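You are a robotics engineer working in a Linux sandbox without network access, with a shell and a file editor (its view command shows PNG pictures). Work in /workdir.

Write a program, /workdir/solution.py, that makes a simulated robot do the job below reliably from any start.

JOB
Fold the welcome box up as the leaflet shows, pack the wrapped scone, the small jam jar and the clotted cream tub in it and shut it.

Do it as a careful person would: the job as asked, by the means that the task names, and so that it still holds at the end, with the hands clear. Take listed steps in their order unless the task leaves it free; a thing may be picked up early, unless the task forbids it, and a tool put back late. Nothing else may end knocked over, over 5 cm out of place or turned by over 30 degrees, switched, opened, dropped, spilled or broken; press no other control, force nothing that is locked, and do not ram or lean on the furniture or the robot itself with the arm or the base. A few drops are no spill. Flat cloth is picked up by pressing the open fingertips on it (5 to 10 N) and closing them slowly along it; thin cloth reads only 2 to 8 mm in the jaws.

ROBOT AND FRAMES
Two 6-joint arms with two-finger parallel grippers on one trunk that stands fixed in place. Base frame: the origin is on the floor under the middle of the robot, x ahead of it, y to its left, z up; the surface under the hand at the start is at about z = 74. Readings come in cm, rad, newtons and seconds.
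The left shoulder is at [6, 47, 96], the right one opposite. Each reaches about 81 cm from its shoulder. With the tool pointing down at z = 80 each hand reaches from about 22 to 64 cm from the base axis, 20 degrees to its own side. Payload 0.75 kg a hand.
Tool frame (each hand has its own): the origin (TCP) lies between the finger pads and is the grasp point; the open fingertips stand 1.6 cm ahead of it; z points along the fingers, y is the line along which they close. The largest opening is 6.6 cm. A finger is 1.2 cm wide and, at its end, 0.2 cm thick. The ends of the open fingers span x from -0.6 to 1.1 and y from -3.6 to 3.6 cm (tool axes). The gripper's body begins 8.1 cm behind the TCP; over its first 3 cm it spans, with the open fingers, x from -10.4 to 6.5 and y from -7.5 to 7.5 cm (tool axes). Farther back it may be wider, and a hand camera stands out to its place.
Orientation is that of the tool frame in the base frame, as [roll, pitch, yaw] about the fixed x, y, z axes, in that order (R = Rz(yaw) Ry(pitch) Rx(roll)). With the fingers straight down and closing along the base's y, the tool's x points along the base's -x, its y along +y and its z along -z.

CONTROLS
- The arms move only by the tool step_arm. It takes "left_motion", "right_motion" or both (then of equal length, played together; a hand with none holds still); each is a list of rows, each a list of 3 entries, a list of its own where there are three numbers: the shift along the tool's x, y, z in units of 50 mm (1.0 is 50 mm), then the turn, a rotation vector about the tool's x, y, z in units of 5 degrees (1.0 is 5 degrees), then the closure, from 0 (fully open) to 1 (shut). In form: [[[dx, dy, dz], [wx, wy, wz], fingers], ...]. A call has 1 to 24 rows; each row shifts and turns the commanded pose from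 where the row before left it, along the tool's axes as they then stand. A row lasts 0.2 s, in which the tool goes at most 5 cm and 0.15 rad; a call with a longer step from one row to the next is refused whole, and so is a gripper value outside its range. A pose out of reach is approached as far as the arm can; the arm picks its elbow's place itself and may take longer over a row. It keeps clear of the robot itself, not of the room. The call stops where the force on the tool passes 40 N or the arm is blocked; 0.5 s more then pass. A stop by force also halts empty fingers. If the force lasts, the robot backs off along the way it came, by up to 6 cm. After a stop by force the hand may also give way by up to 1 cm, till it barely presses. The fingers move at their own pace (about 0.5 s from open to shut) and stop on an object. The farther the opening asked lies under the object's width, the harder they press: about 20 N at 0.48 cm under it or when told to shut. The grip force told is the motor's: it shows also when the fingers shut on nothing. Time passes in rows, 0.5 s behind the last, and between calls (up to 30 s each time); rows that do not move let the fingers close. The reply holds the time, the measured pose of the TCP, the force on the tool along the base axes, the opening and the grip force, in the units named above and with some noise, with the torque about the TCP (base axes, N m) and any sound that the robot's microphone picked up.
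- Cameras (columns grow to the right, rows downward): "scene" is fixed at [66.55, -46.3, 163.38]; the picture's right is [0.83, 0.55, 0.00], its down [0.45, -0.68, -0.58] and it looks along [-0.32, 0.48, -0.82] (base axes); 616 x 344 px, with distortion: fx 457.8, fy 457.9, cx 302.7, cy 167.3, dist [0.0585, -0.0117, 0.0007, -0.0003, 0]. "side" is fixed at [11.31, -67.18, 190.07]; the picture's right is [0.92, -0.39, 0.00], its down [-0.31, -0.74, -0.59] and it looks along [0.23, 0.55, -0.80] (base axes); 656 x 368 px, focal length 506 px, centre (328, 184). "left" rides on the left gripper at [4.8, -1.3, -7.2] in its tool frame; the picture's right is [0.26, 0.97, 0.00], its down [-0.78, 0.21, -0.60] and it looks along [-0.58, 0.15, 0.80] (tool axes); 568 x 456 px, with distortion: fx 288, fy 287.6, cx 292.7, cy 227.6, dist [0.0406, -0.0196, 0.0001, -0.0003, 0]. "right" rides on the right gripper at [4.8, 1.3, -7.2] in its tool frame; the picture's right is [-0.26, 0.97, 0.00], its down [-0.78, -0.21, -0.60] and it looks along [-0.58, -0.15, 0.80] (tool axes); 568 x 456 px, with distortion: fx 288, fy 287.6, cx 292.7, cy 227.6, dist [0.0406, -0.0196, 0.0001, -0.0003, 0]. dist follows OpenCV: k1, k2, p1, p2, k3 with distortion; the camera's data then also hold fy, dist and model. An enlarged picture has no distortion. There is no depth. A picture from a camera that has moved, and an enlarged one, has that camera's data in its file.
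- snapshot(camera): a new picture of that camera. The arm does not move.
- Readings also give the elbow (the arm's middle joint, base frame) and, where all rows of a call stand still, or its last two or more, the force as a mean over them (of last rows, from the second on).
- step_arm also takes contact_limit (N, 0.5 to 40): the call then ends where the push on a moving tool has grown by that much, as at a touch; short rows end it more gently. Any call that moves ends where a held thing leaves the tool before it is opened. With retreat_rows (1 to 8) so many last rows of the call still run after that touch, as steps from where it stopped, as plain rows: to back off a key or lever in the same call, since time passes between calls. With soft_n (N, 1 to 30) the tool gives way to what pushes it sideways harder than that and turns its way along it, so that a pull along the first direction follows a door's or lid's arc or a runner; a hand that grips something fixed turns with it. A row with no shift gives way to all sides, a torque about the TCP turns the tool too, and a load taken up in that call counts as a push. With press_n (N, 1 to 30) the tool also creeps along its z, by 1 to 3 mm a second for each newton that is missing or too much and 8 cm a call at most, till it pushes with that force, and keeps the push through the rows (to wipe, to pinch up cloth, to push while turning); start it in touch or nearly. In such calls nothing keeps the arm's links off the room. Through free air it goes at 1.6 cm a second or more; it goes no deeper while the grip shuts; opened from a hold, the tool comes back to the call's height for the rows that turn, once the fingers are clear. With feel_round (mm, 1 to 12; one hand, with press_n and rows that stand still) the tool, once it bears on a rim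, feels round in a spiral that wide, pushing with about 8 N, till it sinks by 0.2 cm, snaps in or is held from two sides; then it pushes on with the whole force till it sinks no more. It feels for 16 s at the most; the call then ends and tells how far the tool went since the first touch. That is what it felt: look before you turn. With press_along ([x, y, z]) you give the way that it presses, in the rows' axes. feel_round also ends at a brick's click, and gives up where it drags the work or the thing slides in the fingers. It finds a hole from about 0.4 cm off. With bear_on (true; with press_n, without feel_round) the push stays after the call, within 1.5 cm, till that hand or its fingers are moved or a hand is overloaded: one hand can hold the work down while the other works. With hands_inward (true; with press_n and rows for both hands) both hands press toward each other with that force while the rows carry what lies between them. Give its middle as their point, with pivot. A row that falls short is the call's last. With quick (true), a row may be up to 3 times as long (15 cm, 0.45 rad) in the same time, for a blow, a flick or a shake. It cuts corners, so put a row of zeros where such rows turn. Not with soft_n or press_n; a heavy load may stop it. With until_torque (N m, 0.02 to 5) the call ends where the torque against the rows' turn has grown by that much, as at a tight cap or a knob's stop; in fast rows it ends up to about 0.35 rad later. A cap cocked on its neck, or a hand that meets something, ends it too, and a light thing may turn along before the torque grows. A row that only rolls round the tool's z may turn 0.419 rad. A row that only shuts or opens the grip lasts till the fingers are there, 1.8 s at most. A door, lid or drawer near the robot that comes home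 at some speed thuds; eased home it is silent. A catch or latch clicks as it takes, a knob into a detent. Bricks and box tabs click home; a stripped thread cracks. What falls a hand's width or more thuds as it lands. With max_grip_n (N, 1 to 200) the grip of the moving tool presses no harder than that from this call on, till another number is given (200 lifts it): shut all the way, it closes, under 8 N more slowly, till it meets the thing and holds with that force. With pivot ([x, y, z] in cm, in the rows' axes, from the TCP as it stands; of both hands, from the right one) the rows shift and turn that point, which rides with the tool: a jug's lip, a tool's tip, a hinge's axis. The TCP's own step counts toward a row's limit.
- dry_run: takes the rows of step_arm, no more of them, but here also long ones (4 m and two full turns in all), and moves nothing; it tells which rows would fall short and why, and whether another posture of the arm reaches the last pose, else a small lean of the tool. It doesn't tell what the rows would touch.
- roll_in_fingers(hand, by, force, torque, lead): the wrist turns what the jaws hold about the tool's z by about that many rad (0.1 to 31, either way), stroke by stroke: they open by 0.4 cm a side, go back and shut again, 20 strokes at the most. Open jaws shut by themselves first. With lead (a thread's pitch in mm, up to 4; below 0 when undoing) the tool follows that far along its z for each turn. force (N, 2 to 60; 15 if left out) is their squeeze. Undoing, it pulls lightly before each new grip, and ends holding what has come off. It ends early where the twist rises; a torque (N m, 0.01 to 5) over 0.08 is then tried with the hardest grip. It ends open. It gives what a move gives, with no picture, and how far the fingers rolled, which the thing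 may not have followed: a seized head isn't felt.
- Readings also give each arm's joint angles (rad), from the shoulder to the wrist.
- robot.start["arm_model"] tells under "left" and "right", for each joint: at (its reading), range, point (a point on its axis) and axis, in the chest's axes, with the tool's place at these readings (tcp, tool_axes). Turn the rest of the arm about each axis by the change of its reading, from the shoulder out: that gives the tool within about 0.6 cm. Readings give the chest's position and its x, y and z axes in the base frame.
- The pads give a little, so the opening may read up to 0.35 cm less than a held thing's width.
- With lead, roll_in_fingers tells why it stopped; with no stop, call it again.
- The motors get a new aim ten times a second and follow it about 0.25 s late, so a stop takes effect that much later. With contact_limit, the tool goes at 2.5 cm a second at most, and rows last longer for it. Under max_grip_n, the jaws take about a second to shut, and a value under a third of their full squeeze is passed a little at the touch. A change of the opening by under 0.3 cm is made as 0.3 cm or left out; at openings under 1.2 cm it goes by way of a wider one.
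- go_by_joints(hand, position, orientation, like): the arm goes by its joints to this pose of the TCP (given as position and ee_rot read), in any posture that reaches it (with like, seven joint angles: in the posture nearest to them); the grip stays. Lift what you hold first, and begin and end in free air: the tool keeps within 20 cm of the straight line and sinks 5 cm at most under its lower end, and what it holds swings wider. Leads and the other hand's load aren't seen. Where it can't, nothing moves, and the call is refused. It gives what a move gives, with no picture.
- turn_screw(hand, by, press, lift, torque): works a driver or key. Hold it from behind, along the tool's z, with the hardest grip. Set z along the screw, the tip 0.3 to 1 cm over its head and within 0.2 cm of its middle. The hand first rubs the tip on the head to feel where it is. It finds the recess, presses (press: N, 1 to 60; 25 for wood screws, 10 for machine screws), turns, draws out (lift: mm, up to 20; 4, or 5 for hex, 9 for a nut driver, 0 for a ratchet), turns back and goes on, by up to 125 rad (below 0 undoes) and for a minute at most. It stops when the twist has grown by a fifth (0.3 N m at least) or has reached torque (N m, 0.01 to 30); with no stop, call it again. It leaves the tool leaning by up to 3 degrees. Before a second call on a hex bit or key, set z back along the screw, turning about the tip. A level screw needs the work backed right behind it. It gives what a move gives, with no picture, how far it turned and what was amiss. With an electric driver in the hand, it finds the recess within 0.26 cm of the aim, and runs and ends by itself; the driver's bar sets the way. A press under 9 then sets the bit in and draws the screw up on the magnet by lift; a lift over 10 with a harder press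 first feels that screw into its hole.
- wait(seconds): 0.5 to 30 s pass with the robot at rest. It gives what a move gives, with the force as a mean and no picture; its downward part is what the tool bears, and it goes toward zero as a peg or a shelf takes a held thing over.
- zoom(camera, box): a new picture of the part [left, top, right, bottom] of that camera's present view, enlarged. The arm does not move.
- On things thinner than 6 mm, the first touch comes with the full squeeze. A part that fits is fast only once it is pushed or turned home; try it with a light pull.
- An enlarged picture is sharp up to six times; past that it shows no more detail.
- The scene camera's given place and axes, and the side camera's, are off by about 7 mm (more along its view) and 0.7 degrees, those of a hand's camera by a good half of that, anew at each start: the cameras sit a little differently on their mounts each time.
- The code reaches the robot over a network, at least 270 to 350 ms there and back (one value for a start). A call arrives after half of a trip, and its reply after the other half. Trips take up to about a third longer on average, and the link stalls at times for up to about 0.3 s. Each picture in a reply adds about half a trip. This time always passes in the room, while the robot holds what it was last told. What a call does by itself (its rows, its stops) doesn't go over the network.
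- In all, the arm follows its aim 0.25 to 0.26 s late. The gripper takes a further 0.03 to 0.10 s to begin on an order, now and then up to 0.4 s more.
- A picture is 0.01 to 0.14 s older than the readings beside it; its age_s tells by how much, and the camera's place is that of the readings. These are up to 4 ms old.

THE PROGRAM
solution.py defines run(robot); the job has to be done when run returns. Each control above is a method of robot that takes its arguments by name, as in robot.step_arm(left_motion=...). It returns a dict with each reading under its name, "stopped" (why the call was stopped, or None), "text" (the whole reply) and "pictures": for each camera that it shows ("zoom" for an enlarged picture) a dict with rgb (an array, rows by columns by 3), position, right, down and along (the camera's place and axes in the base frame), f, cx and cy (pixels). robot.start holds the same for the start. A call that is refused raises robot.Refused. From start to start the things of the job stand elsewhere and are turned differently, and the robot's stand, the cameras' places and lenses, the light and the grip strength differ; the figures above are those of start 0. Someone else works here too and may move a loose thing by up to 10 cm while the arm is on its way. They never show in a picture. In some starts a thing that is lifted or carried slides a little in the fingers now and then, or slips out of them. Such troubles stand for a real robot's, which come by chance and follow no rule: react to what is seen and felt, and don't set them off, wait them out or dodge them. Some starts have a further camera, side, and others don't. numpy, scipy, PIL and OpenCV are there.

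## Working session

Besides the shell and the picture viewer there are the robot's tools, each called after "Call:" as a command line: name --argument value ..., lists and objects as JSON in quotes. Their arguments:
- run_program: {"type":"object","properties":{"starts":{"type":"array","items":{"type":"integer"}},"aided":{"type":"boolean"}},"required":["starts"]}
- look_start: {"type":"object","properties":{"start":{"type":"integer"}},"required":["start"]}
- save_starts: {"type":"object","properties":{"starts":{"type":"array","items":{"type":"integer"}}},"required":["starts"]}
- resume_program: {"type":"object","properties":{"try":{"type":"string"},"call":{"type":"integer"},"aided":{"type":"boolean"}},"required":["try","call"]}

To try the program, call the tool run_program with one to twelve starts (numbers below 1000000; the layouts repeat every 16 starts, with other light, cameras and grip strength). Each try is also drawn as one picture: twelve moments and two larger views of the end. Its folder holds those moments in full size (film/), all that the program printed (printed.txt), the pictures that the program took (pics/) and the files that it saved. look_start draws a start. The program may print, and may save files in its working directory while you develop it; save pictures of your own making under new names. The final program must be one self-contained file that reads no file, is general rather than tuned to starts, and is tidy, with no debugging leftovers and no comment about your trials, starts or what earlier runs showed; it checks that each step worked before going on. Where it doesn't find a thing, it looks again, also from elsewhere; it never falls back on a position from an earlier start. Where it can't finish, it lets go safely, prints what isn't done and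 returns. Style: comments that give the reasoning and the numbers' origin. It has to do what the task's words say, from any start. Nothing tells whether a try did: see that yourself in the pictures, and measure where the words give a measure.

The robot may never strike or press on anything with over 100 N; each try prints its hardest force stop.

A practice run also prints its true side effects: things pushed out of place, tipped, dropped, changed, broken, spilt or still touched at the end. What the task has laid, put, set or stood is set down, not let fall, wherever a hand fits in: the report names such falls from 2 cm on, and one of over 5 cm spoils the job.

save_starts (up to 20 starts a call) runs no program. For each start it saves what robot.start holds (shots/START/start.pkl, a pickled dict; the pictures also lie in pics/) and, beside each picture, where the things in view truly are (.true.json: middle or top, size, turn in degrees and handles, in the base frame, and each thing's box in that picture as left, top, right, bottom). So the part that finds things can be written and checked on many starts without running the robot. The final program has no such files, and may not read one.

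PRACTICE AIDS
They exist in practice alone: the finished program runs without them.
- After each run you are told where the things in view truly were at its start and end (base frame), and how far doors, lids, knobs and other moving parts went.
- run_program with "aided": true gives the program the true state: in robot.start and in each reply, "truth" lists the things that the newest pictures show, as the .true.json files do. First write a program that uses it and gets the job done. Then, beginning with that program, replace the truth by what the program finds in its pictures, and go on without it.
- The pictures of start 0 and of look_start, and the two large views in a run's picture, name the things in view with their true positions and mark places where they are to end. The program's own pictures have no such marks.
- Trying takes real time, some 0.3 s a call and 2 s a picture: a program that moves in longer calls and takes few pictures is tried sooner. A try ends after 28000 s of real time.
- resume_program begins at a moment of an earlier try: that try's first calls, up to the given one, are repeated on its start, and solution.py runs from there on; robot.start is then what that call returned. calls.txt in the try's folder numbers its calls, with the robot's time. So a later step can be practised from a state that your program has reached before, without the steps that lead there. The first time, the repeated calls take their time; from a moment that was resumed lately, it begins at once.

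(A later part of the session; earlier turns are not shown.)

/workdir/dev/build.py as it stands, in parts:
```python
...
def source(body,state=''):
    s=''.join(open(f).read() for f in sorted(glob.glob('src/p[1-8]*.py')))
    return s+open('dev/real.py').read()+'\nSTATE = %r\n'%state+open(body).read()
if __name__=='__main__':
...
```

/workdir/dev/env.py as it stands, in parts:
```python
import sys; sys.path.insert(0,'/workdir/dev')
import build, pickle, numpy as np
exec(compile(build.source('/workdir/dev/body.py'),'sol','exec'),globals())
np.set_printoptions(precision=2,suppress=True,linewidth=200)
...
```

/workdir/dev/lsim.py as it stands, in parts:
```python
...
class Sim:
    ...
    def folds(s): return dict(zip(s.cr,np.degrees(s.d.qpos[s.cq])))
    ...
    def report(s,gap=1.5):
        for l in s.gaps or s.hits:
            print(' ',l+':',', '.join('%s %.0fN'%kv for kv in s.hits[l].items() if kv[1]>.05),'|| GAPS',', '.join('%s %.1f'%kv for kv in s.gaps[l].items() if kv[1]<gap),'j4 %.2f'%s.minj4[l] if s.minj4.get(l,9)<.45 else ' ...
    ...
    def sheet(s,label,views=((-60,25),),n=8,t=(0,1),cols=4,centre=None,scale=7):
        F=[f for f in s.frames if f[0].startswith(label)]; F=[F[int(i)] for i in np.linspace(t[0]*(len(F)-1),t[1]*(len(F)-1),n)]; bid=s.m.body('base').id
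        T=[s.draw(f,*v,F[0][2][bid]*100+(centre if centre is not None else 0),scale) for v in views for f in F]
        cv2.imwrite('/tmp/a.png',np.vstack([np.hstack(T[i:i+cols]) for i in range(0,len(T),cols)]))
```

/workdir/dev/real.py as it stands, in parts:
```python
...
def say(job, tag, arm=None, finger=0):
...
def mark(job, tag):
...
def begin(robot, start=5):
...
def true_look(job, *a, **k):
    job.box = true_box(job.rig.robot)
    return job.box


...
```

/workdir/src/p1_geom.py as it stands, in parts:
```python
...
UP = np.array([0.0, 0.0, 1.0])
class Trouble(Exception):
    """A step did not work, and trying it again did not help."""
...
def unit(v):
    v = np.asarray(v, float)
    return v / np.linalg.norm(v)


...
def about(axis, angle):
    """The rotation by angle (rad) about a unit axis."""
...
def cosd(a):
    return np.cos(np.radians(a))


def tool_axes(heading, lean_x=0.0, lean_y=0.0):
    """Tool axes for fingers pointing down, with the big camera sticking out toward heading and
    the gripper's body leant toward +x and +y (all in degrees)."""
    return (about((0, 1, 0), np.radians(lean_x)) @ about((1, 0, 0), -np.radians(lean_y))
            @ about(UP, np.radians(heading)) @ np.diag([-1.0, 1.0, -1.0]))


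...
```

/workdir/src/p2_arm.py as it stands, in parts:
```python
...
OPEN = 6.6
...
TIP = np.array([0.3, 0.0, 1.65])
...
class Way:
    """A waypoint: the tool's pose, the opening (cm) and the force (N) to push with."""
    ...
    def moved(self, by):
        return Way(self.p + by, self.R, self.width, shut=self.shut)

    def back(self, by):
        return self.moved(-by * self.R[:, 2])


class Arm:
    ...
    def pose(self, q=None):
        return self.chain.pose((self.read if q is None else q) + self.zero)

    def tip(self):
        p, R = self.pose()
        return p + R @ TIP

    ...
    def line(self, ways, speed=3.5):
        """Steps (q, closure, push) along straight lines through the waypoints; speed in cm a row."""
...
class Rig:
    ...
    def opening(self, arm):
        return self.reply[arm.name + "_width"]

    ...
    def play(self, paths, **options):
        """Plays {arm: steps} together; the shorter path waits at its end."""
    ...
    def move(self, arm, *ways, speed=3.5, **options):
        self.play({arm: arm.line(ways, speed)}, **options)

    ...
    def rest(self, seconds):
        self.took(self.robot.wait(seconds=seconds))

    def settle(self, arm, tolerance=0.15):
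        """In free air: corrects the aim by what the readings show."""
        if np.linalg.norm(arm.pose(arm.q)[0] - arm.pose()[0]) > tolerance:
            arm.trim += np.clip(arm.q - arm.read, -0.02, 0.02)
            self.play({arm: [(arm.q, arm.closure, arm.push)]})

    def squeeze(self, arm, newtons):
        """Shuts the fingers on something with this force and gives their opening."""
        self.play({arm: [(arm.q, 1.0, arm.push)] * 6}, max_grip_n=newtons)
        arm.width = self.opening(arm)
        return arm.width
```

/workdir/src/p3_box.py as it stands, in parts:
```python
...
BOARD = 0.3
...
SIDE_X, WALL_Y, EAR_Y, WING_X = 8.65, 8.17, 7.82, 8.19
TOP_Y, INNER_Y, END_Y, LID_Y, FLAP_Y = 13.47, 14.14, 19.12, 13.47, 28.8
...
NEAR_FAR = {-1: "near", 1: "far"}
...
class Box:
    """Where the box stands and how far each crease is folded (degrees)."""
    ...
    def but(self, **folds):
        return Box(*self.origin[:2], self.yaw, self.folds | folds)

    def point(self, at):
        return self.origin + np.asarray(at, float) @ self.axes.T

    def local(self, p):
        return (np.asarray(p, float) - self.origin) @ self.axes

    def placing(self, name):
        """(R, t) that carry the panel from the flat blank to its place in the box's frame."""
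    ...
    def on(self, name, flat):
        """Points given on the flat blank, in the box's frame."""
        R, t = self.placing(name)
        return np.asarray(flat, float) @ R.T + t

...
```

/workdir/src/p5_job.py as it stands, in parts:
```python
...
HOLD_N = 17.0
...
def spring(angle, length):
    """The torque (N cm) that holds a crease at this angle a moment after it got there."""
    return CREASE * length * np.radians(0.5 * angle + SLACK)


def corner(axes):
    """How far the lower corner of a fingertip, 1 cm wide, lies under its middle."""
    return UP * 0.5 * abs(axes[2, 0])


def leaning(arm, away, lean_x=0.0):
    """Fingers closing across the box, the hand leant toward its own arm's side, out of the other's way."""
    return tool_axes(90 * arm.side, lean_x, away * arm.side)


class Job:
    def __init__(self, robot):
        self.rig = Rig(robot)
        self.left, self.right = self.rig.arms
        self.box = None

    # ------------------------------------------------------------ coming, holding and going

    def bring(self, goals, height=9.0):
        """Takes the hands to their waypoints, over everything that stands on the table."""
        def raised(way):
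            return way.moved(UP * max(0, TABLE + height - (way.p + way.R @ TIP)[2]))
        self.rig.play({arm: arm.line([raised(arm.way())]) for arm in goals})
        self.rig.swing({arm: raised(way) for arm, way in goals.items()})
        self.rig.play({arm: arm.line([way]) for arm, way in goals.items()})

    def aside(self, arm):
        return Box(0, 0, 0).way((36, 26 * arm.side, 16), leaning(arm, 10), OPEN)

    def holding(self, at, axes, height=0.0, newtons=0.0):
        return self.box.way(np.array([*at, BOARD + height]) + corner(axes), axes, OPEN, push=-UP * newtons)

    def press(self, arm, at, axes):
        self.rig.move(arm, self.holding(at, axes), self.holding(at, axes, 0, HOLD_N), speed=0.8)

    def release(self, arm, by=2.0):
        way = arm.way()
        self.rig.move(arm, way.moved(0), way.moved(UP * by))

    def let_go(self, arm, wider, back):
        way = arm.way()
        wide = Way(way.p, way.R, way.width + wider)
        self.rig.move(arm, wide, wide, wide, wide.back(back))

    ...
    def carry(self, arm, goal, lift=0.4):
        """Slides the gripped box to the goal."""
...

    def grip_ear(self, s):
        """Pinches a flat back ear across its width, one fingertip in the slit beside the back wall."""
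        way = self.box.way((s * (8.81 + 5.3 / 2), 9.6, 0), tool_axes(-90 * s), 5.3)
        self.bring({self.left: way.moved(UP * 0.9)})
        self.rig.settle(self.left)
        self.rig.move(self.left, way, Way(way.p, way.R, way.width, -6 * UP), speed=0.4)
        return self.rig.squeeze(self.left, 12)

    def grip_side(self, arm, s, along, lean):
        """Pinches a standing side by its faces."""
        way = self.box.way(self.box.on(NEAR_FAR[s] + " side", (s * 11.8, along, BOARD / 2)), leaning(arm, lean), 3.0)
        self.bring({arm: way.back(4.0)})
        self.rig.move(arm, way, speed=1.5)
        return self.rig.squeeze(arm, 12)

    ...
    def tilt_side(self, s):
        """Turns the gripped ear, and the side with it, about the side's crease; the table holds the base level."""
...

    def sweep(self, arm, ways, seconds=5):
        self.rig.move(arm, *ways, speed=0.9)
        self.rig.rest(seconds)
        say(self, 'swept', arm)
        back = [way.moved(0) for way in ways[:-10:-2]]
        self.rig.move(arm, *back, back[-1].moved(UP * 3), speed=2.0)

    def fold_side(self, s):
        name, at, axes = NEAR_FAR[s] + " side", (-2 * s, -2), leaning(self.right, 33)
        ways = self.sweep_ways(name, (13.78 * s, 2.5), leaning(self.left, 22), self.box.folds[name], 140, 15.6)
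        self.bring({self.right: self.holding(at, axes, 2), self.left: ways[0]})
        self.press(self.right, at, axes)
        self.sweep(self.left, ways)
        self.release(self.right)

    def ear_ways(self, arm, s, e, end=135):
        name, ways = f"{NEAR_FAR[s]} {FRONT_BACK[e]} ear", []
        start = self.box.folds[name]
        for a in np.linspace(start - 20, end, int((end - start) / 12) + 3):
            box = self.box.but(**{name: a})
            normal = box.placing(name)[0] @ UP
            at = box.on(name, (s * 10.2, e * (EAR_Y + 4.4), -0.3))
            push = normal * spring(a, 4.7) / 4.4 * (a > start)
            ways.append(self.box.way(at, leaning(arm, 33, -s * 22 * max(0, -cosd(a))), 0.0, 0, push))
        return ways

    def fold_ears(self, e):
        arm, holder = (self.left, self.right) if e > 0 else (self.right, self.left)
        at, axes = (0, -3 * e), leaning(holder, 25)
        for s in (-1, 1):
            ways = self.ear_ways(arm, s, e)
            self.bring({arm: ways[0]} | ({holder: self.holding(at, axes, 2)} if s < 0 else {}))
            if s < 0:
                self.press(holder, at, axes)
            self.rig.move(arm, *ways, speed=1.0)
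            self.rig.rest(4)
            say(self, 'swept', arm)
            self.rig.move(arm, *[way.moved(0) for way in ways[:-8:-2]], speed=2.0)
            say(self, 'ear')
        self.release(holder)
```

```bash
cd /workdir
python3 - <<'E'
import json,numpy as np,cv2
from collections import Counter
T=[];names=Counter()
for k in range(16):
    th={}
    for c in('scene','side','left','right'):
        try:
            for t in json.load(open(f'shots/{k}/pics/000_{c}.true.json'))['things']: th[t['name']]=t
        except FileNotFoundError: pass
    b=th['welcome box']; oth={n:t for n,t in th.items() if not n.startswith('welcome') and n not in('wrapped scone','small jam jar','clotted cream tub')}
    print(k,b['centre'][:2],b['yaw'],*[n[:1]+str(th[n]['centre'][:2]) if n in th else '?' for n in('wrapped scone','small jam jar','clotted cream tub')],*['%s%s'%(n[:12],np.round(t.get('centre',t.get('top'))[:2]).astype(int).tolist()) for n,t in oth.items()])
E
cat dev/an_lay.py | head -30
```

```text
0 [43.0, 17.2] 16.0 w[41.4, -26.2] s[45.5, -10.5] c[58.4, -14.5]
1 [36.4, 11.7] -16.0 w[51.1, -14.9] s[60.1, 5.5] c[30.2, -15.6]
2 [28.7, 6.4] -5.0 w[40.0, -20.4] s[48.3, -20.1] c[42.8, -34.6]
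3 [45.2, 22.0] 17.0 w[57.6, -10.6] s[47.7, -9.0] c[38.4, -25.6]
4 [41.1, 24.1] 16.0 w[30.9, -1.5] s[62.6, 9.2] c[43.9, -12.1]
5 [44.8, 3.0] -6.0 w[61.6, -16.2] s[44.7, -21.6] c[38.3, -30.2]
6 [45.4, 17.6] 19.0 w[32.2, -7.6] s[50.2, -4.5] c[46.9, -15.6]
7 [38.1, 24.6] 26.0 w[43.4, -4.2] s[30.4, -10.7] c[50.9, -16.0] leaflet[66, 24]
8 [47.9, 19.6] -6.0 w[53.0, -8.5] s[37.6, -7.3] c[34.0, -17.1]
9 [40.3, 12.2] -1.0 w[34.9, -14.4] s[50.1, -16.2] c[28.6, -24.7]
10 [46.8, 7.2] 12.0 w[45.0, -20.7] s[34.2, -26.5] c[65.6, -10.0]
11 [48.2, 15.4] -5.0 w[31.4, -21.9] s[45.1, -15.9] c[63.1, -25.2]
12 [38.6, 21.2] 4.0 w[41.2, -9.7] s[53.9, -17.1] c[28.3, -16.8]
13 [36.5, 9.6] 8.0 w[56.1, -11.2] s[37.9, -16.4] c[36.8, -26.2]
14 [45.4, 21.7] 17.0 w[50.4, -3.2] s[29.7, 8.1] c[44.1, -12.8]
15 [47.4, 28.8] 17.0 w[50.6, -2.9] s[34.4, -7.2] c[59.3, 3.1]
import pickle,json,glob,numpy as np,cv2
exec(open('dev/kin.py').read()); exec(open('dev/cam.py').read())
tiles=[]
for s in range(16):
    st=pickle.load(open(f'shots/{s}/start.pkl','rb')); T={}
    for f in glob.glob(f'shots/{s}/pics/*.true.json'):
        d=json.load(open(f)); d=d if isinstance(d,list) else d['things']
        for t in d: T[t['name']]=t
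    k=2.4; ys=np.arange(70,-65,-1/k); xs=np.arange(95,5,-1/k); X,Y=np.meshgrid(xs,ys,indexing='ij'); P=np.stack([X,Y,74+0*X],-1)
    im=np.zeros(X.shape+(3,),np.uint8)
    for c in ('side','scene'):
        cam=Cam(st['pictures'][c]); uv=cam.project(P).astype(np.float32); H,W=cam.rgb.shape[:2]
        ok=(uv[...,0]>=0)&(uv[...,0]<W-1)&(uv[...,1]>=0)&(uv[...,1]<H-1); w=cv2.remap(cam.rgb,uv[...,0],uv[...,1],1)
        im[ok]=w[ok] if c=='scene' else w[ok]//2+20
    im=np.ascontiguousarray((255*(im/255.)**0.7).astype(np.uint8))
    px=lambda x,y:(int((70-y)*k),int((95-x)*k))
    for x in (27,55): cv2.line(im,px(x,70),px(x,-65),(0,255,0),1)
    for y in (-30,0): cv2.line(im,px(95,y),px(5,y),(0,255,0),1)
    L=T.get('leaflet')
    if L:
        a=np.radians(L['yaw']); R=np.array([[np.cos(a),-np.sin(a)],[np.sin(a),np.cos(a)]]); c=np.array([[1,1],[1,-1],[-1,-1],[-1,1]])*np.array(L['size'][:2])/2@R.T+L['centre'][:2]
        cv2.polylines(im,[np.array([px(*p) for p in c])],True,(255,0,0),1)
        print(s,'leaflet',L['centre'][:2],L['yaw'],'min x',c[:,0].min().round(1),'y',c[:,1].min().round(),c[:,1].max().round(),end=' ')
    else: print(s,end=' ')
    print([T[n]['centre'][:2] for n in('wrapped scone','small jam jar','clotted cream tub') if n in T],[(n,t['centre'][:2]) for n,t in T.items() if not n.startswith(('welcome','wrapped','small jam','clotted','leaflet','goal'))])
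    cv2.putText(im,str(s),(3,16),0,0.6,(255,255,0),2); tiles.append(im)
cv2.imwrite('/tmp/a.png',np.vstack([np.hstack(tiles[i:i+4]) for i in range(0,16,4)])[...,::-1])
```

```bash
cd /workdir && python3 - <<'E'
s=open('src/p3_box.py').read()
s+='''
    def touch(self, at, normal, axes, width, finger=0, newtons=0.0):
        """A waypoint at which a corner of the fingertip, 1 cm wide, bears on a face."""
        return self.way(at + normal * 0.5 * abs(normal @ axes[:, 0]), axes, width, finger, -normal * newtons)

    def outside(self, name, flat):
        """A point of the face that lay on the table, and that face's normal."""
        return self.on(name, (*flat, 0)), -self.placing(name)[0] @ UP
'''
open('src/p3_box.py','w').write(s)
s=open('src/p5_job.py').read()
a=s.index('    def grip_ear'); b=s.index('    def grip_side')
s=s[:a]+'''    def tip_of(self, arm, finger):
        p, R = arm.pose()
        return self.box.local(p + R @ (TIP + (0, finger * self.rig.opening(arm) / 2, 0)))

    def grip_ear(self, s):
        """Pinches a flat back ear across its width, one fingertip in the slit beside the back wall.
        The slit is too narrow to aim at. So the fingers are set as a gauge, the outer one nudges
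        the ear's edge, and the inner one, which is then over the slit, is let down."""
        arm = self.left
        for width in (4.83, 4.88, 4.78) * 2:
            def outer(x, z, tilt, newtons=0):
                return self.box.way((s * x, 9.6, z), tool_axes(-90 * s, s * tilt), width, 1, -UP * newtons)
            self.bring({arm: outer(14.3, 1, 5)})
            self.rig.move(arm, outer(14.3, 0, 5), outer(14.3, 0, 5, 4), speed=0.4)
            floor = self.tip_of(arm, 1)[2]
            self.rig.move(arm, outer(14.3, floor + 0.2, 5), outer(13.4, floor + 0.12, 5), speed=0.3)
            x = s * self.tip_of(arm, 1)[0] - 0.3
            self.rig.move(arm, outer(x, floor, 5), outer(x, floor, 5, 3), outer(x, floor, 0, 6), speed=0.2)
            if self.tip_of(arm, -1)[2] < floor + 0.22 and abs(self.rig.squeeze(arm, 12) - 4.67) < 0.15:
                self.box = Box(*self.box.point((self.tip_of(arm, 1)[0] - s * 13.59, 0, 0))[:2], self.box.yaw, self.box.folds)
                return
            say(self, 'missed', arm, 1)
            self.release(arm)
            self.look()
        raise Trouble("the flat box could not be gripped")

'''+s[b:]
s=s.replace("self.box.folds[name], 140, 15.6","self.box.folds[name], 137, 15.6")
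s=s.replace("return self.box.way(np.array([*at, BOARD + height]) + corner(axes), axes, OPEN, push=-UP * newtons)","return self.box.touch(np.array([*at, BOARD + height]), UP, axes, OPEN, 0, newtons)")
s=s.replace('''class Job:''','''def spatula(arm, heading, turn=0.0):
    """Open fingers, one over the other, leant as far as the lower one clears the table."""
    return about(UP, np.radians(turn)) @ tool_axes(heading, 0, 55 * arm.side)


def lower(axes):
    return -np.sign(axes[2, 1])


def through(*states, step=7.0):
    """Fold angles, in small steps through the given ones."""
    out = [np.array(states[0], float)]
    for a, b in zip(states, states[1:]):
        count = int(np.abs(np.subtract(b, a)).sum() / step) + 1
        out += list(np.linspace(a, b, count + 1)[1:])
    return out


class Job:''')
s+='''
    def slip_under(self, arm, at, axes, goal):
        """The other hand lifts the box by its near side, and lays it down on this hand's lower finger."""
        holder = self.other(arm)
        self.grip_side(holder, -1, 1.5, 15)
        self.carry(holder, goal)
        self.look()
        down, way = holder.way(), self.box.way((*at, 0.6), axes, OPEN, lower(axes))
        self.rig.move(holder, down.moved(UP * 3.6), speed=1.5)
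        self.bring({arm: way.moved(-4.5 * unit(way.R[:, 2] * (1, 1, 0)))})
        self.rig.settle(arm)
        self.rig.move(arm, way, speed=1.5)
        say(self, 'under', arm, lower(axes))
        self.rig.move(holder, down.moved(UP * 0.3), speed=1.0)
        self.let_go(holder, 2.5, 4)

    def other(self, arm):
        return self.right if arm is self.left else self.left

    def lever(self, arm, panel, flat, axes, names, states, newtons):
        """Waypoints at which the lower fingertip pushes a panel's outside through these fold angles."""
        ways = []
        for state in states:
            at, normal = self.box.but(**dict(zip(names, state))).outside(panel, flat)
            at[2] = max(at[2], 0.6)
            ways.append(self.box.touch(at, normal, axes, OPEN, lower(axes), newtons(*state)))
        return ways

    def hold(self, arm, at, lean):
        axes = leaning(arm, lean)
        self.bring({arm: self.holding(at, axes, 2)})
        self.press(arm, at, axes)

    def raise_front(self):
        arm, axes, flat = self.right, spatula(self.right, 0), (0, -(INNER_Y + 3.3))
        self.slip_under(arm, flat, axes, Box(38, 5, 0))
        self.hold(self.left, (0, 1.5), 33)
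        ways = self.lever(arm, "inner", flat, axes, ("front", "top", "inner"),
                          through((3, 1, 1), (30, 14, 14), (55, 30, 30), (72, 42, 42), step=12),
                          lambda front, top, inner: spring(inner, 16.5) / 3.3)
        self.sweep(arm, ways, 5)

    def roll_front(self):
        arm, ways, now = self.right, [], self.box.folds
        start = (now["front"] - 8, (now["top"] + now["inner"]) / 2 - 4)
        for front, roll in through(start, (62, 33), (80, 45), (88, 60), (90, 75), (90, 90), step=6):
            box = self.box.but(front=front, top=roll, inner=roll)
            at, normal = box.outside("inner", (0, -(INNER_Y + 4.0)))
            span = at - box.outside("front", (0, -(WALL_Y + 1.5)))[0]
            axes = tool_axes(0, 0, -min(52, np.degrees(np.arctan2(span[2], span[1]))))
            ways.append(self.box.way(at, axes, min(OPEN, np.linalg.norm(span)), 1, Y * 3))
        self.bring({arm: ways[0].back(1.5)}, 13)
        for k in range(0, len(ways), 5):
            self.rig.move(arm, *ways[k:k + 5], speed=0.8, max_grip_n=30)
            say(self, 'roll', arm, 1)
        self.rig.squeeze(arm, 20)
        say(self, 'squeezed', arm, 1)
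        self.let_go(arm, 2.5, 6)
        self.release(self.left)

    def fold_wing(self, s):
        arm, name = self.left, NEAR_FAR[s] + " wing"
        axes, flat = spatula(arm, 90 + 90 * s, -10 * s), (s * (WING_X + 3.2), 24.6)
        self.slip_under(arm, flat, axes, Box(36.5 - 2 * s, -8, 0))
        self.hold(self.right, (-1.5 * s, 17.5), 25)
        self.sweep(arm, self.lever(arm, name, flat, axes, (name,), through((10,), (158,)), lambda a: spring(a, 14) / 3.2))
        self.release(self.right)

    def fold_flap(self):
        arm, axes, flat = self.left, spatula(self.left, 0), (0, FLAP_Y + 2.9)
        self.slip_under(arm, flat, axes, Box(36.5, -8, 0))
        self.hold(self.right, (0, 17.5), 25)
        self.sweep(arm, self.lever(arm, "flap", flat, axes, ("flap",), through((10,), (172,)), lambda a: spring(a, 15.4) / 2.9))
        self.release(self.right)

    def raise_lid(self):
        arm, axes, flat = self.left, spatula(self.left, 0), (0, FLAP_Y - 2.0)
        self.slip_under(arm, flat, axes, Box(36.5, -8, 0))
        self.hold(self.right, (0, 0), 33)
        self.sweep(arm, self.lever(arm, "lid", flat, axes, ("back", "lid"), through((1, 1), (62, 44), step=5), lambda a, b: spring(b, 16.4) / 13))
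        self.release(self.right)
'''
open('src/p5_job.py','w').write(s)
s=open('dev/real.py').read()
s+='''
Job.look = true_look
'''
open('dev/real.py','w').write(s)
E
cat > dev/body.py <<'E'
STEPS = []
def step(f): STEPS.append(f); return f
def shift(j, arm, s, goal):
    j.bring({j.other(arm): j.aside(j.other(arm))})
    j.grip_side(arm, s, 2, 15); j.carry(arm, goal); j.let_go(arm, 2.5, 4); j.look()
@step
def near(j):
    j.grip_ear(-1); j.carry(j.left, Box(39, 5, 0)); j.look(); j.tilt_side(-1); j.look(); j.fold_side(-1)
@step
def far(j):
    shift(j, j.left, -1, Box(35.5, 5, 0))
    j.grip_ear(1); j.tilt_side(1); j.look(); j.fold_side(1)
@step
def fears(j):
    shift(j, j.left, -1, Box(38, 5, 0)); j.fold_ears(-1)
@step
def bears(j):
    j.fold_ears(1)
@step
def front(j):
    j.bring({j.right: j.aside(j.right)}); j.raise_front()
@step
def roll(j):
    j.roll_front()
@step
def nwing(j):
    j.bring({j.left: j.aside(j.left)}); j.fold_wing(-1)
@step
def fwing(j):
    j.fold_wing(1)
@step
def flap(j):
    j.fold_flap()
@step
def lid(j):
    j.raise_lid()
def run(robot):
    j = begin(robot); names = [f.__name__ for f in STEPS]
    for f in STEPS[names.index(getattr(j, 'at', names[0])):]:
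        true_look(j); j.at = f.__name__; mark(j, j.at); f(j); say(j, 'END ' + j.at)
    j.at = 'next'; mark(j, 'next')
E
cat > /tmp/g.py <<'E'
import sys,pickle; sys.path.insert(0,'/workdir/dev'); from go import *
s=go('dev/body.py',mu=float(sys.argv[1])); s.report(1.2)
for k,l in enumerate(sys.argv[2:]):
    s.sheet(l,views=((-20,20),),n=12,t=(0.35,1),centre=np.array([0,14 if l in('nwing','fwing','flap','lid') else -6,3])); import shutil; shutil.copy('/tmp/a.png','/tmp/s_%s.png'%l)
E
python3 /tmp/g.py 1.5 front roll nwing fwing flap lid
```

```text
swept tip[-2.91, 2.54, 2.77] F[-29, 20, 20] w6.68 box(39.7 4.8 1.2 ) ns=136 nfe=-12 nbe=-13 fs=1
END near  box(39.7 4.8 1.2 ) ns=78 nbe=1
swept tip[3.39, 2.46, 3.05] F[12, -3, 15] w6.65 box(33.8 5.0 3.1 ) ns=79 nbe=1 fs=127 ffe=-4 fbe=-4
END far  box(33.7 5.1 3.6 ) ns=79 nbe=1 fs=73
swept tip[-6.08, -5.44, 2.2] F[-15, -21, 10] w-0.19 box(38.1 5.5 0.7 ) ns=84 nfe=137 nbe=1 fs=73
ear  box(38.1 5.6 0.7 ) ns=79 nfe=78 nbe=1 fs=73
swept tip[6.12, -5.53, 2.93] F[-17, -21, 11] w-0.19 box(38.1 5.6 0.7 ) ns=79 nfe=78 nbe=1 fs=79 ffe=133
ear  box(38.1 5.6 0.7 ) ns=79 nfe=78 nbe=1 fs=74 ffe=76
END fears  box(38.1 5.6 0.7 ) ns=79 nfe=78 nbe=1 fs=73 ffe=76
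swept tip[-6.04, 5.42, 2.18] F[-13, 15, 10] w-0.16 box(38.3 5.3 1.1 ) ns=84 nfe=78 nbe=137 fs=73 ffe=76
ear  box(38.3 5.3 1.1 ) ns=79 nfe=78 nbe=78 fs=73 ffe=76
swept tip[6.07, 5.51, 2.76] F[4, 2, 11] w-0.15 box(38.3 5.3 1.1 ) ns=79 nfe=78 nbe=78 fs=80 ffe=76 fbe=134
ear  box(38.3 5.3 1.1 ) ns=79 nfe=78 nbe=78 fs=74 ffe=76 fbe=76
END bears  box(38.3 5.3 1.1 ) ns=79 nfe=78 nbe=78 fs=73 ffe=76 fbe=76
under tip[0.66, -17.86, 0.51] F[-13, -11, 12] w6.61 box(37.2 5.3 0.9 ) front=2 back=-2 lid=-1 ns=80 nfe=78 nbe=78 fs=73 fw=1 ffe=76 fbe=76
swept tip[0.38, -5.01, 9.81] F[-14, -18, 12] w6.58 box(37.4 5.4 0.2 ) front=68 top=50 inner=40 ns=77 nfe=83 nbe=78 fs=72 ffe=81 fbe=76
END front  box(37.4 5.4 0.2 ) front=37 top=26 inner=20 ns=78 nfe=79 nbe=78 fs=73 ffe=77 fbe=76
roll tip[-0.15, -11.52, 8.65] F[-13, -11, 6] w6.59 box(37.4 5.4 0.2 ) front=48 top=29 inner=22 ns=79 nfe=78 nbe=78 fs=73 ffe=76 fbe=76
roll tip[-0.13, -7.4, 8.61] F[-14, -15, 10] w6.59 box(37.4 5.4 0.2 ) front=66 top=39 inner=30 ns=77 nfe=83 nbe=78 fs=72 ffe=81 fbe=76
roll tip[-0.08, -4.68, 7.35] F[-19, -24, 17] w6.45 box(37.5 5.4 0.2 ) front=82 top=43 inner=37 ns=77 nfe=87 nbe=78 fs=72 ffe=93 fbe=76
roll tip[0.04, -4.36, 4.47] F[-21, -31, 18] w4.44 box(37.5 5.4 0.4 ) front=88 top=52 inner=64 ns=81 nfe=90 nbe=78 fs=81 ffe=90 fbe=76
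   SOUND a click
roll tip[0.03, -7.29, 2.99] F[-41, -70, 13] w1.23 box(38.0 5.7 1.6 ) front=89 top=86 inner=93 back=2 ns=86 nfe=89 nbe=78 fs=86 ffe=89 fbe=76
squeezed tip[0.02, -7.36, 2.9] F[-34, -61, 12] w1.11 box(38.0 5.7 1.5 ) front=90 top=89 inner=92 back=1 ns=87 nfe=90 nbe=78 fs=86 ffe=90 fbe=76
END roll  box(37.9 5.6 1.5 ) front=89 top=82 inner=83 ns=86 nfe=89 nbe=78 fs=86 ffe=89 fbe=76
under tip[-11.21, 24.73, 0.61] F[-7, 8, 13] w6.60 box(38.2 -8.1 0.2 ) front=88 top=82 inner=83 back=-1 ns=86 nfe=89 nbe=78 fs=86 fw=1 ffe=89 fbe=76
swept tip[-6.98, 22.94, 4.09] F[-20, 11, 28] w6.49 box(38.4 -8.3 -3.6 ) front=89 top=82 inner=83 flap=1 ns=86 nw=139 nfe=89 nbe=78 fs=86 ffe=89 fbe=76
END nwing  box(38.2 -8.2 -3.3 ) front=89 top=82 inner=83 ns=86 nw=81 nfe=89 nbe=78 fs=86 ffe=89 fbe=76
under tip[12.07, 24.41, 0.61] F[-19, 8, 12] w6.60 box(34.1 -8.2 0.2 ) front=88 top=82 inner=83 back=-1 ns=86 nw=80 nfe=89 nbe=78 fs=86 fw=1 ffe=89 fbe=76
swept tip[3.94, 22.84, 3.08] F[5, 0, 14] w6.55 box(34.4 -8.0 -0.3 ) front=89 top=82 inner=83 ns=86 nw=80 nfe=89 nbe=78 fs=86 ffe=89 fbe=76
END fwing  box(34.4 -8.0 -0.3 ) front=89 top=82 inner=83 ns=86 nw=80 nfe=89 nbe=78 fs=86 ffe=89 fbe=76
under tip[0.46, 32.93, 0.49] F[-12, 8, 12] w6.61 box(36.4 -8.9 -0.0 ) front=89 top=82 inner=83 back=4 lid=4 flap=-1 ns=86 nw=80 nfe=89 nbe=78 fs=86 fw=3 ffe=89 fbe=76
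swept tip[-0.39, 25.57, 3.01] F[-19, 12, 32] w6.44 box(36.5 -9.4 0.7 ) front=89 top=82 inner=83 flap=1 ns=86 nw=80 nfe=89 nbe=78 fs=86 fw=1 ffe=89 fbe=76
END flap  box(36.5 -9.4 0.6 ) front=89 top=82 inner=83 ns=86 nw=80 nfe=89 nbe=78 fs=86 ffe=89 fbe=76
under tip[0.83, 27.39, 0.67] F[-13, 9, 13] w6.60 box(36.3 -8.7 0.2 ) front=88 top=82 inner=83 back=2 lid=4 flap=4 ns=88 nw=80 nfe=89 nbe=78 fs=86 ffe=89 fbe=76
swept tip[-0.11, 5.21, 20.34] F[-16, 18, 3] w6.60 box(36.4 -8.3 -1.0 ) front=89 top=82 inner=83 ns=86 nw=80 nfe=89 nbe=78 fs=86 ffe=89 fbe=76
END lid  box(36.4 -8.3 -1.0 ) front=89 top=82 inner=83 ns=86 nw=80 nfe=89 nbe=78 fs=86 ffe=89 fbe=76
sim 331 s real 22 s
  near: left finger1 | table 18N, left finger1 | near back ear 8N, back | left finger-1 10N, left finger-1 | near back ear 13N, left finger-1 | table 6N, base | right finger1 5N, base | right finger-1 6N, left finger1 | near side 20N, base | left finger-1 4N || GAPS  j4 0.40
  far: left finger1 | near side 11N, left finger-1 | near side 5N, left finger1 | table 14N, far back ear | left finger1 11N, back | left finger-1 11N, far back ear | left finger-1 10N, base | right finger1 7N, base | right finger-1 10N, base | left finger1 2N, far side | left finger-1 13N || GAPS  
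  fears: left finger1 | near side 10N, left finger-1 | near side 5N, near front ear | right finger1 4N, base | left finger1 6N, base | left finger-1 6N, near front ear | right finger-1 2N, far front ear | right finger-1 6N, far front ear | right finger1 1N || GAPS  j4 0.34
  bears: left finger-1 | near back ear 8N, base | right finger1 6N, base | right finger-1 6N, left finger1 | near back ear 4N, far back ear | left finger1 8N, far back ear | left finger-1 3N || GAPS leaflet | left rail 0.1 j4 0.32
  front: left finger1 | near side 10N, left finger-1 | near side 5N, inner | right finger-1 5N, base | left finger1 6N, base | left finger-1 6N || GAPS far back ear | left rail 1.0 
  roll: base | left finger1 25N, base | left finger-1 46N, inner | right finger1 19N, front | right finger-1 18N, left cam | right rail 27N || GAPS far back ear | left rail 1.0, left cam | right rail -0.0 
  nwing: left cam | right rail 78N, near side | right finger1 8N, near side | right finger-1 10N, left finger1 | near wing 24N, lid | right finger1 10N, lid | right finger-1 16N || GAPS left cam | right rail -0.0 
  fwing: near side | right finger1 8N, near side | right finger-1 11N, far wing | left finger-1 1N, lid | right finger1 6N, lid | right finger-1 5N, left finger-1 | lid 8N || GAPS  
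  flap: near side | right finger1 8N, near side | right finger-1 10N, flap | left finger1 7N, lid | right finger1 6N, lid | right finger-1 6N, left finger1 | lid 23N || GAPS  
  lid: near side | right finger1 8N, near side | right finger-1 11N, flap | left finger1 4N, left finger1 | lid 3N, base | right finger1 5N, base | right finger-1 5N || GAPS front | right body 1.1, right body | top 1.0 
```

```bash
cd /workdir && python3 -c "
import cv2,numpy as np
a=[cv2.imread('/tmp/s_%s.png'%l) for l in ('fwing','flap')]
cv2.imwrite('/tmp/a.png',np.vstack([x[:520] for x in a]))"
```

```text
(no output)
```

View /tmp/a.png

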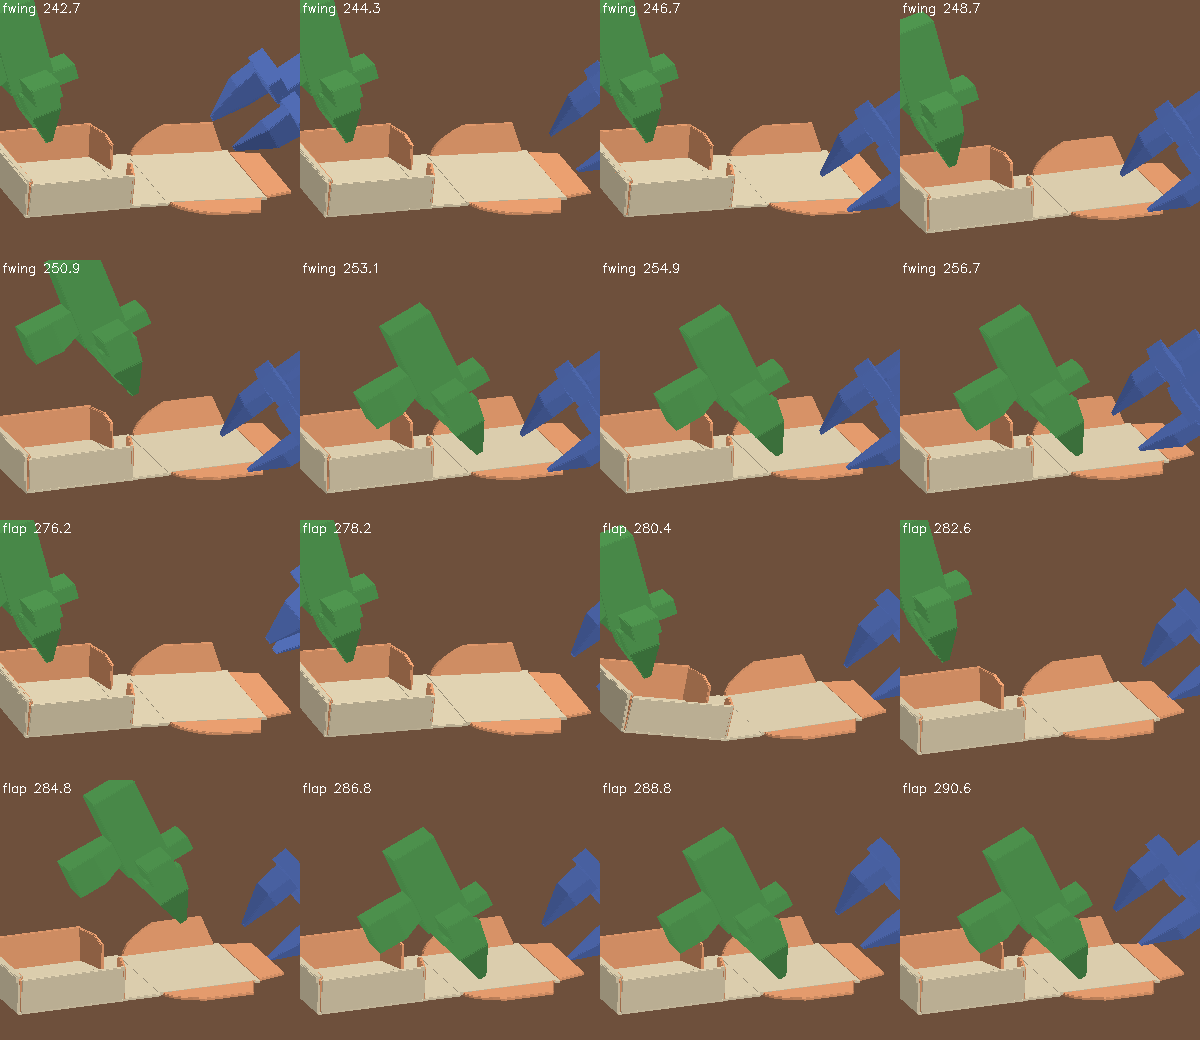

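```bash
cd /workdir && python3 - <<'E'
s=open('src/p5_job.py').read()
a=s.index('    def sweep(self'); b=s.index('    def fold_side')
s=s[:a]+'''    def push_through(self, arm, ways, speed=0.5, waits=0, **options):
        """Pushes through the waypoints while the other hand holds the box down. Both arms yield
        by about 0.3 cm a newton: the holding one leans against the push, and what both still
        give is measured and made up for."""
        holder, lag = self.other(arm), np.zeros(3)
        start, hold = holder.tip(), holder.push
        for part in [ways[k:k + 6] for k in range(0, len(ways), 6)] + [ways[-1:]] * waits:
            shift = (holder.tip() - start) * (1, 1, 0) + lag
            steps = arm.line([Way(way.p + shift, way.R, way.width, way.push) for way in part], speed)
            self.rig.play({arm: steps, holder: [(holder.q, holder.closure, hold - push * (1, 1, 0))
                                                for _, _, push in steps]}, **options)
            if len(part) == 1:
                self.rig.rest(1.5)
            lag += 0.6 * (part[-1].p + (holder.tip() - start) * (1, 1, 0) - arm.pose()[0])
            lag /= max(1, np.linalg.norm(lag) / 1.0)
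        say(self, 'pushed %s' % np.round(lag, 1), arm, lower(ways[-1].R))
        return hold

    def sweep(self, arm, ways, waits=3, back=10):
        holder, hold = self.other(arm), self.push_through(arm, ways, waits=waits)
        away = [way.moved(0) for way in ways[:-back:-2]]
        steps = arm.line(away + [away[-1].moved(UP * 3)], 2.0)
        self.rig.play({arm: steps, holder: [(holder.q, holder.closure, hold)]})

'''+s[b:]
s=s.replace('''            self.rig.move(arm, *ways, speed=1.0)
            self.rig.rest(4)
            say(self, 'swept', arm)
            self.rig.move(arm, *[way.moved(0) for way in ways[:-8:-2]], speed=2.0)
            say(self, 'ear')
''','''            self.sweep(arm, ways, 2, 8)
''')
s=s.replace("-s * 22 * max(0, -cosd(a))","-s * (12 + 12 * max(0, -cosd(a)))")
s=s.replace('''    def holding(self, at, axes, height=0.0, newtons=0.0):
        return self.box.touch(np.array([*at, BOARD + height]), UP, axes, OPEN, 0, newtons)

    def press(self, arm, at, axes):
        self.rig.move(arm, self.holding(at, axes), self.holding(at, axes, 0, HOLD_N), speed=0.8)
''','''    def hold(self, arm, at, lean, width=OPEN):
        """Presses the box down on the table with both fingertips."""
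        def tips(height, newtons=0.0):
            return self.box.touch(np.array([*at, BOARD + height]), UP, leaning(arm, lean), width, 0, newtons)
        self.bring({arm: tips(2)})
        self.rig.move(arm, tips(0), tips(0, HOLD_N), speed=0.8)
''')
a=s.index('    def hold(self, arm, at, lean):'); b=s.index('    def raise_front'); s=s[:a]+s[b:]
s=s.replace('''        name, at, axes = NEAR_FAR[s] + " side", (-2 * s, -2), leaning(self.right, 33)
''','''        name = NEAR_FAR[s] + " side"
''').replace('''        self.bring({self.right: self.holding(at, axes, 2), self.left: ways[0]})
        self.press(self.right, at, axes)
''','''        self.bring({self.left: ways[0]})
        self.hold(self.right, (-2 * s, -2), 33)
''').replace('''        at, axes = (0, -3 * e), leaning(holder, 25)
''','''        self.bring({arm: self.aside(arm)})
        self.hold(holder, (0, -3 * e), 25)
''').replace('''            self.bring({arm: ways[0]} | ({holder: self.holding(at, axes, 2)} if s < 0 else {}))
            if s < 0:
                self.press(holder, at, axes)
''','''            self.bring({arm: ways[0]})
''')
s=s.replace("self.grip_side(holder, -1, 1.5, 15)","self.grip_side(holder, -1, 1.5 if holder is self.left else 5.8, 15)")
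s=s.replace("self.hold(self.left, (0, 1.5), 33)","self.hold(self.left, (0, 4), 30, 1.3)").replace("self.sweep(arm, ways, 5)","self.sweep(arm, ways)")
s=s.replace('''        for k in range(0, len(ways), 5):
            self.rig.move(arm, *ways[k:k + 5], speed=0.8, max_grip_n=30)
            say(self, 'roll', arm, 1)
''','''        self.push_through(arm, ways, max_grip_n=30)
''')
s=s.replace("ways.append(self.box.way(at, axes, min(OPEN, np.linalg.norm(span)), 1, Y * 3))","ways.append(self.box.way(at, axes, min(OPEN, np.linalg.norm(span)), 1, Y * 2))")
s=s.replace("Box(36.5 - 2 * s, -8, 0)","Box(36.5 - 2 * s, -11, 0)").replace("Box(36.5, -8, 0)","Box(36.5, -11, 0)").replace("(-1.5 * s, 17.5), 25","(-1.5 * s, 20), 30").replace("(0, 17.5), 25","(0, 18.5), 30")
s=s.replace('''        down, way = holder.way(), self.box.way((*at, 0.6), axes, OPEN, lower(axes))
        self.rig.move(holder, down.moved(UP * 3.6), speed=1.5)
''','''        down, way = holder.way(), self.box.way((*at, 0.6), axes, OPEN, lower(axes))
        # The blank sags by about 4 degrees, so the end to be got under is tipped up as well.
        tip_up = about(self.box.axes @ X, np.radians(5 * np.sign(at[1])))
        self.rig.move(holder, Way(down.p + UP * 3, tip_up @ down.R, down.width, shut=True), speed=1.5)
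''')
open('src/p5_job.py','w').write(s)
E
python3 /tmp/g.py 1.5 front roll nwing fwing flap lid
```

```text
pushed [0.9 0.3 0.2] tip[-5.77, 2.4, 2.96] F[-1, -12, 6] w6.69 box(39.9 4.8 0.7 ) ns=139 nfe=-20 nbe=-21 fs=1
END near  box(39.9 4.8 0.6 ) ns=81 nbe=1
pushed [-0.8 -0.3 -0.2] tip[-0.34, 2.45, 2.99] F[14, -2, 16] w6.66 box(33.8 4.9 2.4 ) ns=81 nbe=1 fs=132 ffe=-8 fbe=-8
END far  box(33.7 5.0 3.2 ) ns=81 nbe=1 fs=76
pushed [0.3 0.  0.2] tip[-5.61, -5.07, 2.25] F[-17, -19, 9] w-0.19 box(37.9 5.2 0.4 ) ns=86 nfe=136 nbe=1 fs=76
pushed [-0.6  0.3 -0.2] tip[5.82, -4.91, 2.43] F[-7, -11, -4] w-0.19 box(37.5 5.2 -0.9 ) ns=81 nfe=79 nbe=1 fs=83 ffe=138
END fears  box(37.5 5.2 -0.9 ) ns=81 nfe=79 nbe=1 fs=76 ffe=80
pushed [ 0.3 -0.1  0.2] tip[-5.57, 5.01, 2.25] F[-15, 13, 9] w-0.16 box(37.6 5.1 -0.7 ) ns=85 nfe=79 nbe=136 fs=76 ffe=80
pushed [-0.5 -0.3 -0.2] tip[5.73, 5.07, 2.5] F[7, 0, 9] w-0.15 box(37.5 5.1 -0.7 ) ns=81 nfe=79 nbe=78 fs=84 ffe=80 fbe=136
END bears  box(37.6 5.1 -0.7 ) ns=81 nfe=79 nbe=78 fs=77 ffe=80 fbe=79
under tip[0.25, -17.96, 0.48] F[-13, -11, 12] w6.61 box(37.4 5.3 0.9 ) front=2 back=-2 lid=-1 ns=82 nfe=79 nbe=78 fs=76 fw=1 ffe=80 fbe=79
pushed [-0.1  0.1  0.2] tip[0.04, -7.03, 7.18] F[-2, -6, -6] w6.59 box(37.5 5.4 0.1 ) front=66 top=50 inner=40 ns=79 nfe=84 nbe=78 fs=76 ffe=82 fbe=79
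END front  box(37.5 5.4 0.1 ) front=36 top=26 inner=20 ns=81 nfe=79 nbe=78 fs=76 ffe=80 fbe=79
   SOUND a click
pushed [-0.3 -0.1 -0.7] tip[0.11, -7.37, 1.66] F[-30, -51, 11] w1.32 box(37.5 5.5 0.3 ) front=91 top=90 inner=91 ns=87 nfe=90 nbe=78 fs=87 ffe=90 fbe=79
squeezed tip[0.12, -7.39, 1.64] F[-30, -50, 11] w1.29 box(37.5 5.5 0.2 ) front=91 top=90 inner=90 ns=87 nfe=90 nbe=78 fs=87 ffe=90 fbe=79
END roll  box(37.4 5.4 -0.2 ) front=89 top=83 inner=83 ns=86 nfe=89 nbe=78 fs=86 ffe=89 fbe=79
under tip[-11.03, 24.41, 0.59] F[-7, 10, 13] w6.60 box(38.2 -10.7 0.6 ) front=89 top=83 inner=83 back=-4 lid=-2 ns=86 nfe=89 nbe=78 fs=86 ffe=89 fbe=79
pushed [ 0.6 -0.2  0.8] tip[-5.47, 24.69, 1.59] F[-5, -3, 9] w6.52 box(38.6 -10.9 0.7 ) front=89 top=83 inner=83 ns=86 nw=160 nfe=89 nbe=78 fs=86 ffe=89 fbe=79
END nwing  box(38.6 -10.9 0.7 ) front=89 top=83 inner=83 ns=86 nw=94 nfe=89 nbe=78 fs=86 ffe=89 fbe=79
under tip[12.1, 24.03, 0.62] F[-19, 10, 12] w6.60 box(34.2 -10.7 0.6 ) front=89 top=83 inner=83 back=-3 lid=-1 ns=86 nw=94 nfe=89 nbe=78 fs=86 fw=1 ffe=89 fbe=79
pushed [ 0.6 -0.1  0.8] tip[4.66, 24.83, 0.46] F[18, -7, -11] w6.60 box(34.7 -11.2 -0.6 ) front=89 top=83 inner=83 ns=86 nw=94 nfe=89 nbe=78 fs=86 ffe=89 fbe=79
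END fwing  box(34.6 -11.1 -0.3 ) front=89 top=83 inner=83 ns=86 nw=94 nfe=89 nbe=78 fs=86 ffe=89 fbe=79
under tip[0.5, 32.54, 0.46] F[-12, 8, 12] w6.61 box(36.1 -11.6 -0.3 ) front=89 top=83 inner=83 back=2 lid=2 flap=-1 ns=86 nw=94 nfe=89 nbe=78 fs=86 fw=1 ffe=89 fbe=79
pushed [-0.3  0.2 -0.5] tip[-0.04, 26.81, 0.64] F[-4, 5, 11] w6.41 box(36.3 -11.8 -0.1 ) front=89 top=83 inner=83 flap=172 ns=86 nw=94 nfe=89 nbe=78 fs=86 fw=1 ffe=89 fbe=79
END flap  box(36.3 -11.8 -0.2 ) front=89 top=83 inner=83 flap=101 ns=86 nw=94 nfe=89 nbe=78 fs=86 ffe=89 fbe=79
under tip[0.69, 27.36, 0.46] F[-12, 10, 12] w6.61 box(36.0 -11.4 -0.6 ) front=89 top=83 inner=83 back=2 lid=2 flap=101 ns=86 nw=94 nfe=89 nbe=78 fs=86 fw=1 ffe=89 fbe=79
pushed [-0.2 -0.  -0.1] tip[0.14, 7.71, 17.68] F[20, -19, -1] w6.60 box(36.2 -11.7 0.0 ) front=89 top=83 inner=83 back=55 lid=51 flap=101 ns=86 nw=94 nfe=89 nbe=85 fs=86 ffe=89 fbe=85
END lid  box(36.2 -11.7 0.0 ) front=89 top=83 inner=83 back=26 lid=25 flap=101 ns=86 nw=94 nfe=89 nbe=79 fs=86 ffe=89 fbe=79
sim 408 s real 29 s
  near: left finger1 | table 18N, left finger1 | near back ear 8N, back | left finger-1 10N, left finger-1 | near back ear 13N, left finger-1 | table 6N, base | right finger1 5N, base | right finger-1 5N, left finger1 | near side 19N, base | left finger-1 3N || GAPS  j4 0.40
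  far: left finger1 | near side 9N, left finger-1 | near side 5N, left finger1 | table 14N, far back ear | left finger1 11N, back | left finger-1 11N, far back ear | left finger-1 10N, base | right finger1 6N, base | right finger-1 18N, base | left finger1 5N, far side | left finger-1 14N || GAPS  j4 0.44
  fears: left finger1 | near side 9N, left finger-1 | near side 5N, base | left finger1 7N, base | left finger-1 6N, near front ear | right finger1 18N, near front ear | right finger-1 1N, far front ear | right finger-1 9N, far front ear | right finger1 3N || GAPS  j4 0.20
  bears: base | right finger1 5N, base | right finger-1 7N, left finger-1 | near back ear 23N, left finger1 | near back ear 3N, far back ear | left finger1 11N, far back ear | left finger-1 3N || GAPS  j4 0.24
  front: left finger1 | near side 9N, left finger-1 | near side 5N, inner | right finger-1 4N, base | left finger1 5N, base | left finger-1 5N || GAPS  
  roll: base | left finger1 8N, base | left finger-1 7N, inner | right finger1 7N, front | right finger-1 23N || GAPS left cam | right rail 0.8 
  nwing: near side | right finger1 8N, near side | right finger-1 10N, left finger1 | near wing 14N, lid | right finger-1 7N, lid | right finger1 12N, left finger1 | table 2N || GAPS left cam | right rail 0.0 
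  fwing: near side | right finger1 8N, near side | right finger-1 10N, far wing | left finger-1 0N, lid | right finger1 6N, lid | right finger-1 12N, left finger-1 | lid 5N || GAPS  
  flap: near side | right finger1 8N, near side | right finger-1 10N, flap | left finger1 19N, lid | right finger1 7N, lid | right finger-1 9N || GAPS  
  lid: near side | right finger1 8N, near side | right finger-1 10N, flap | left finger1 0N, left finger1 | lid 4N, base | right finger1 5N, base | right finger-1 5N || GAPS inner | right body 1.1, front | right body 1.1, right body | top 0.9 
```

```bash
cd /workdir && cat > /tmp/g2.py <<'E'
import sys,pickle; sys.path.insert(0,'/workdir/dev'); from go import *
s=go('dev/body.py',mu=1.5)
s.sheet('fwing',views=((0,5),(80,10)),n=8,t=(0.3,0.62),centre=np.array([0,16,3]))
E
python3 /tmp/g2.py >/dev/null
```

```text
(no output)
```

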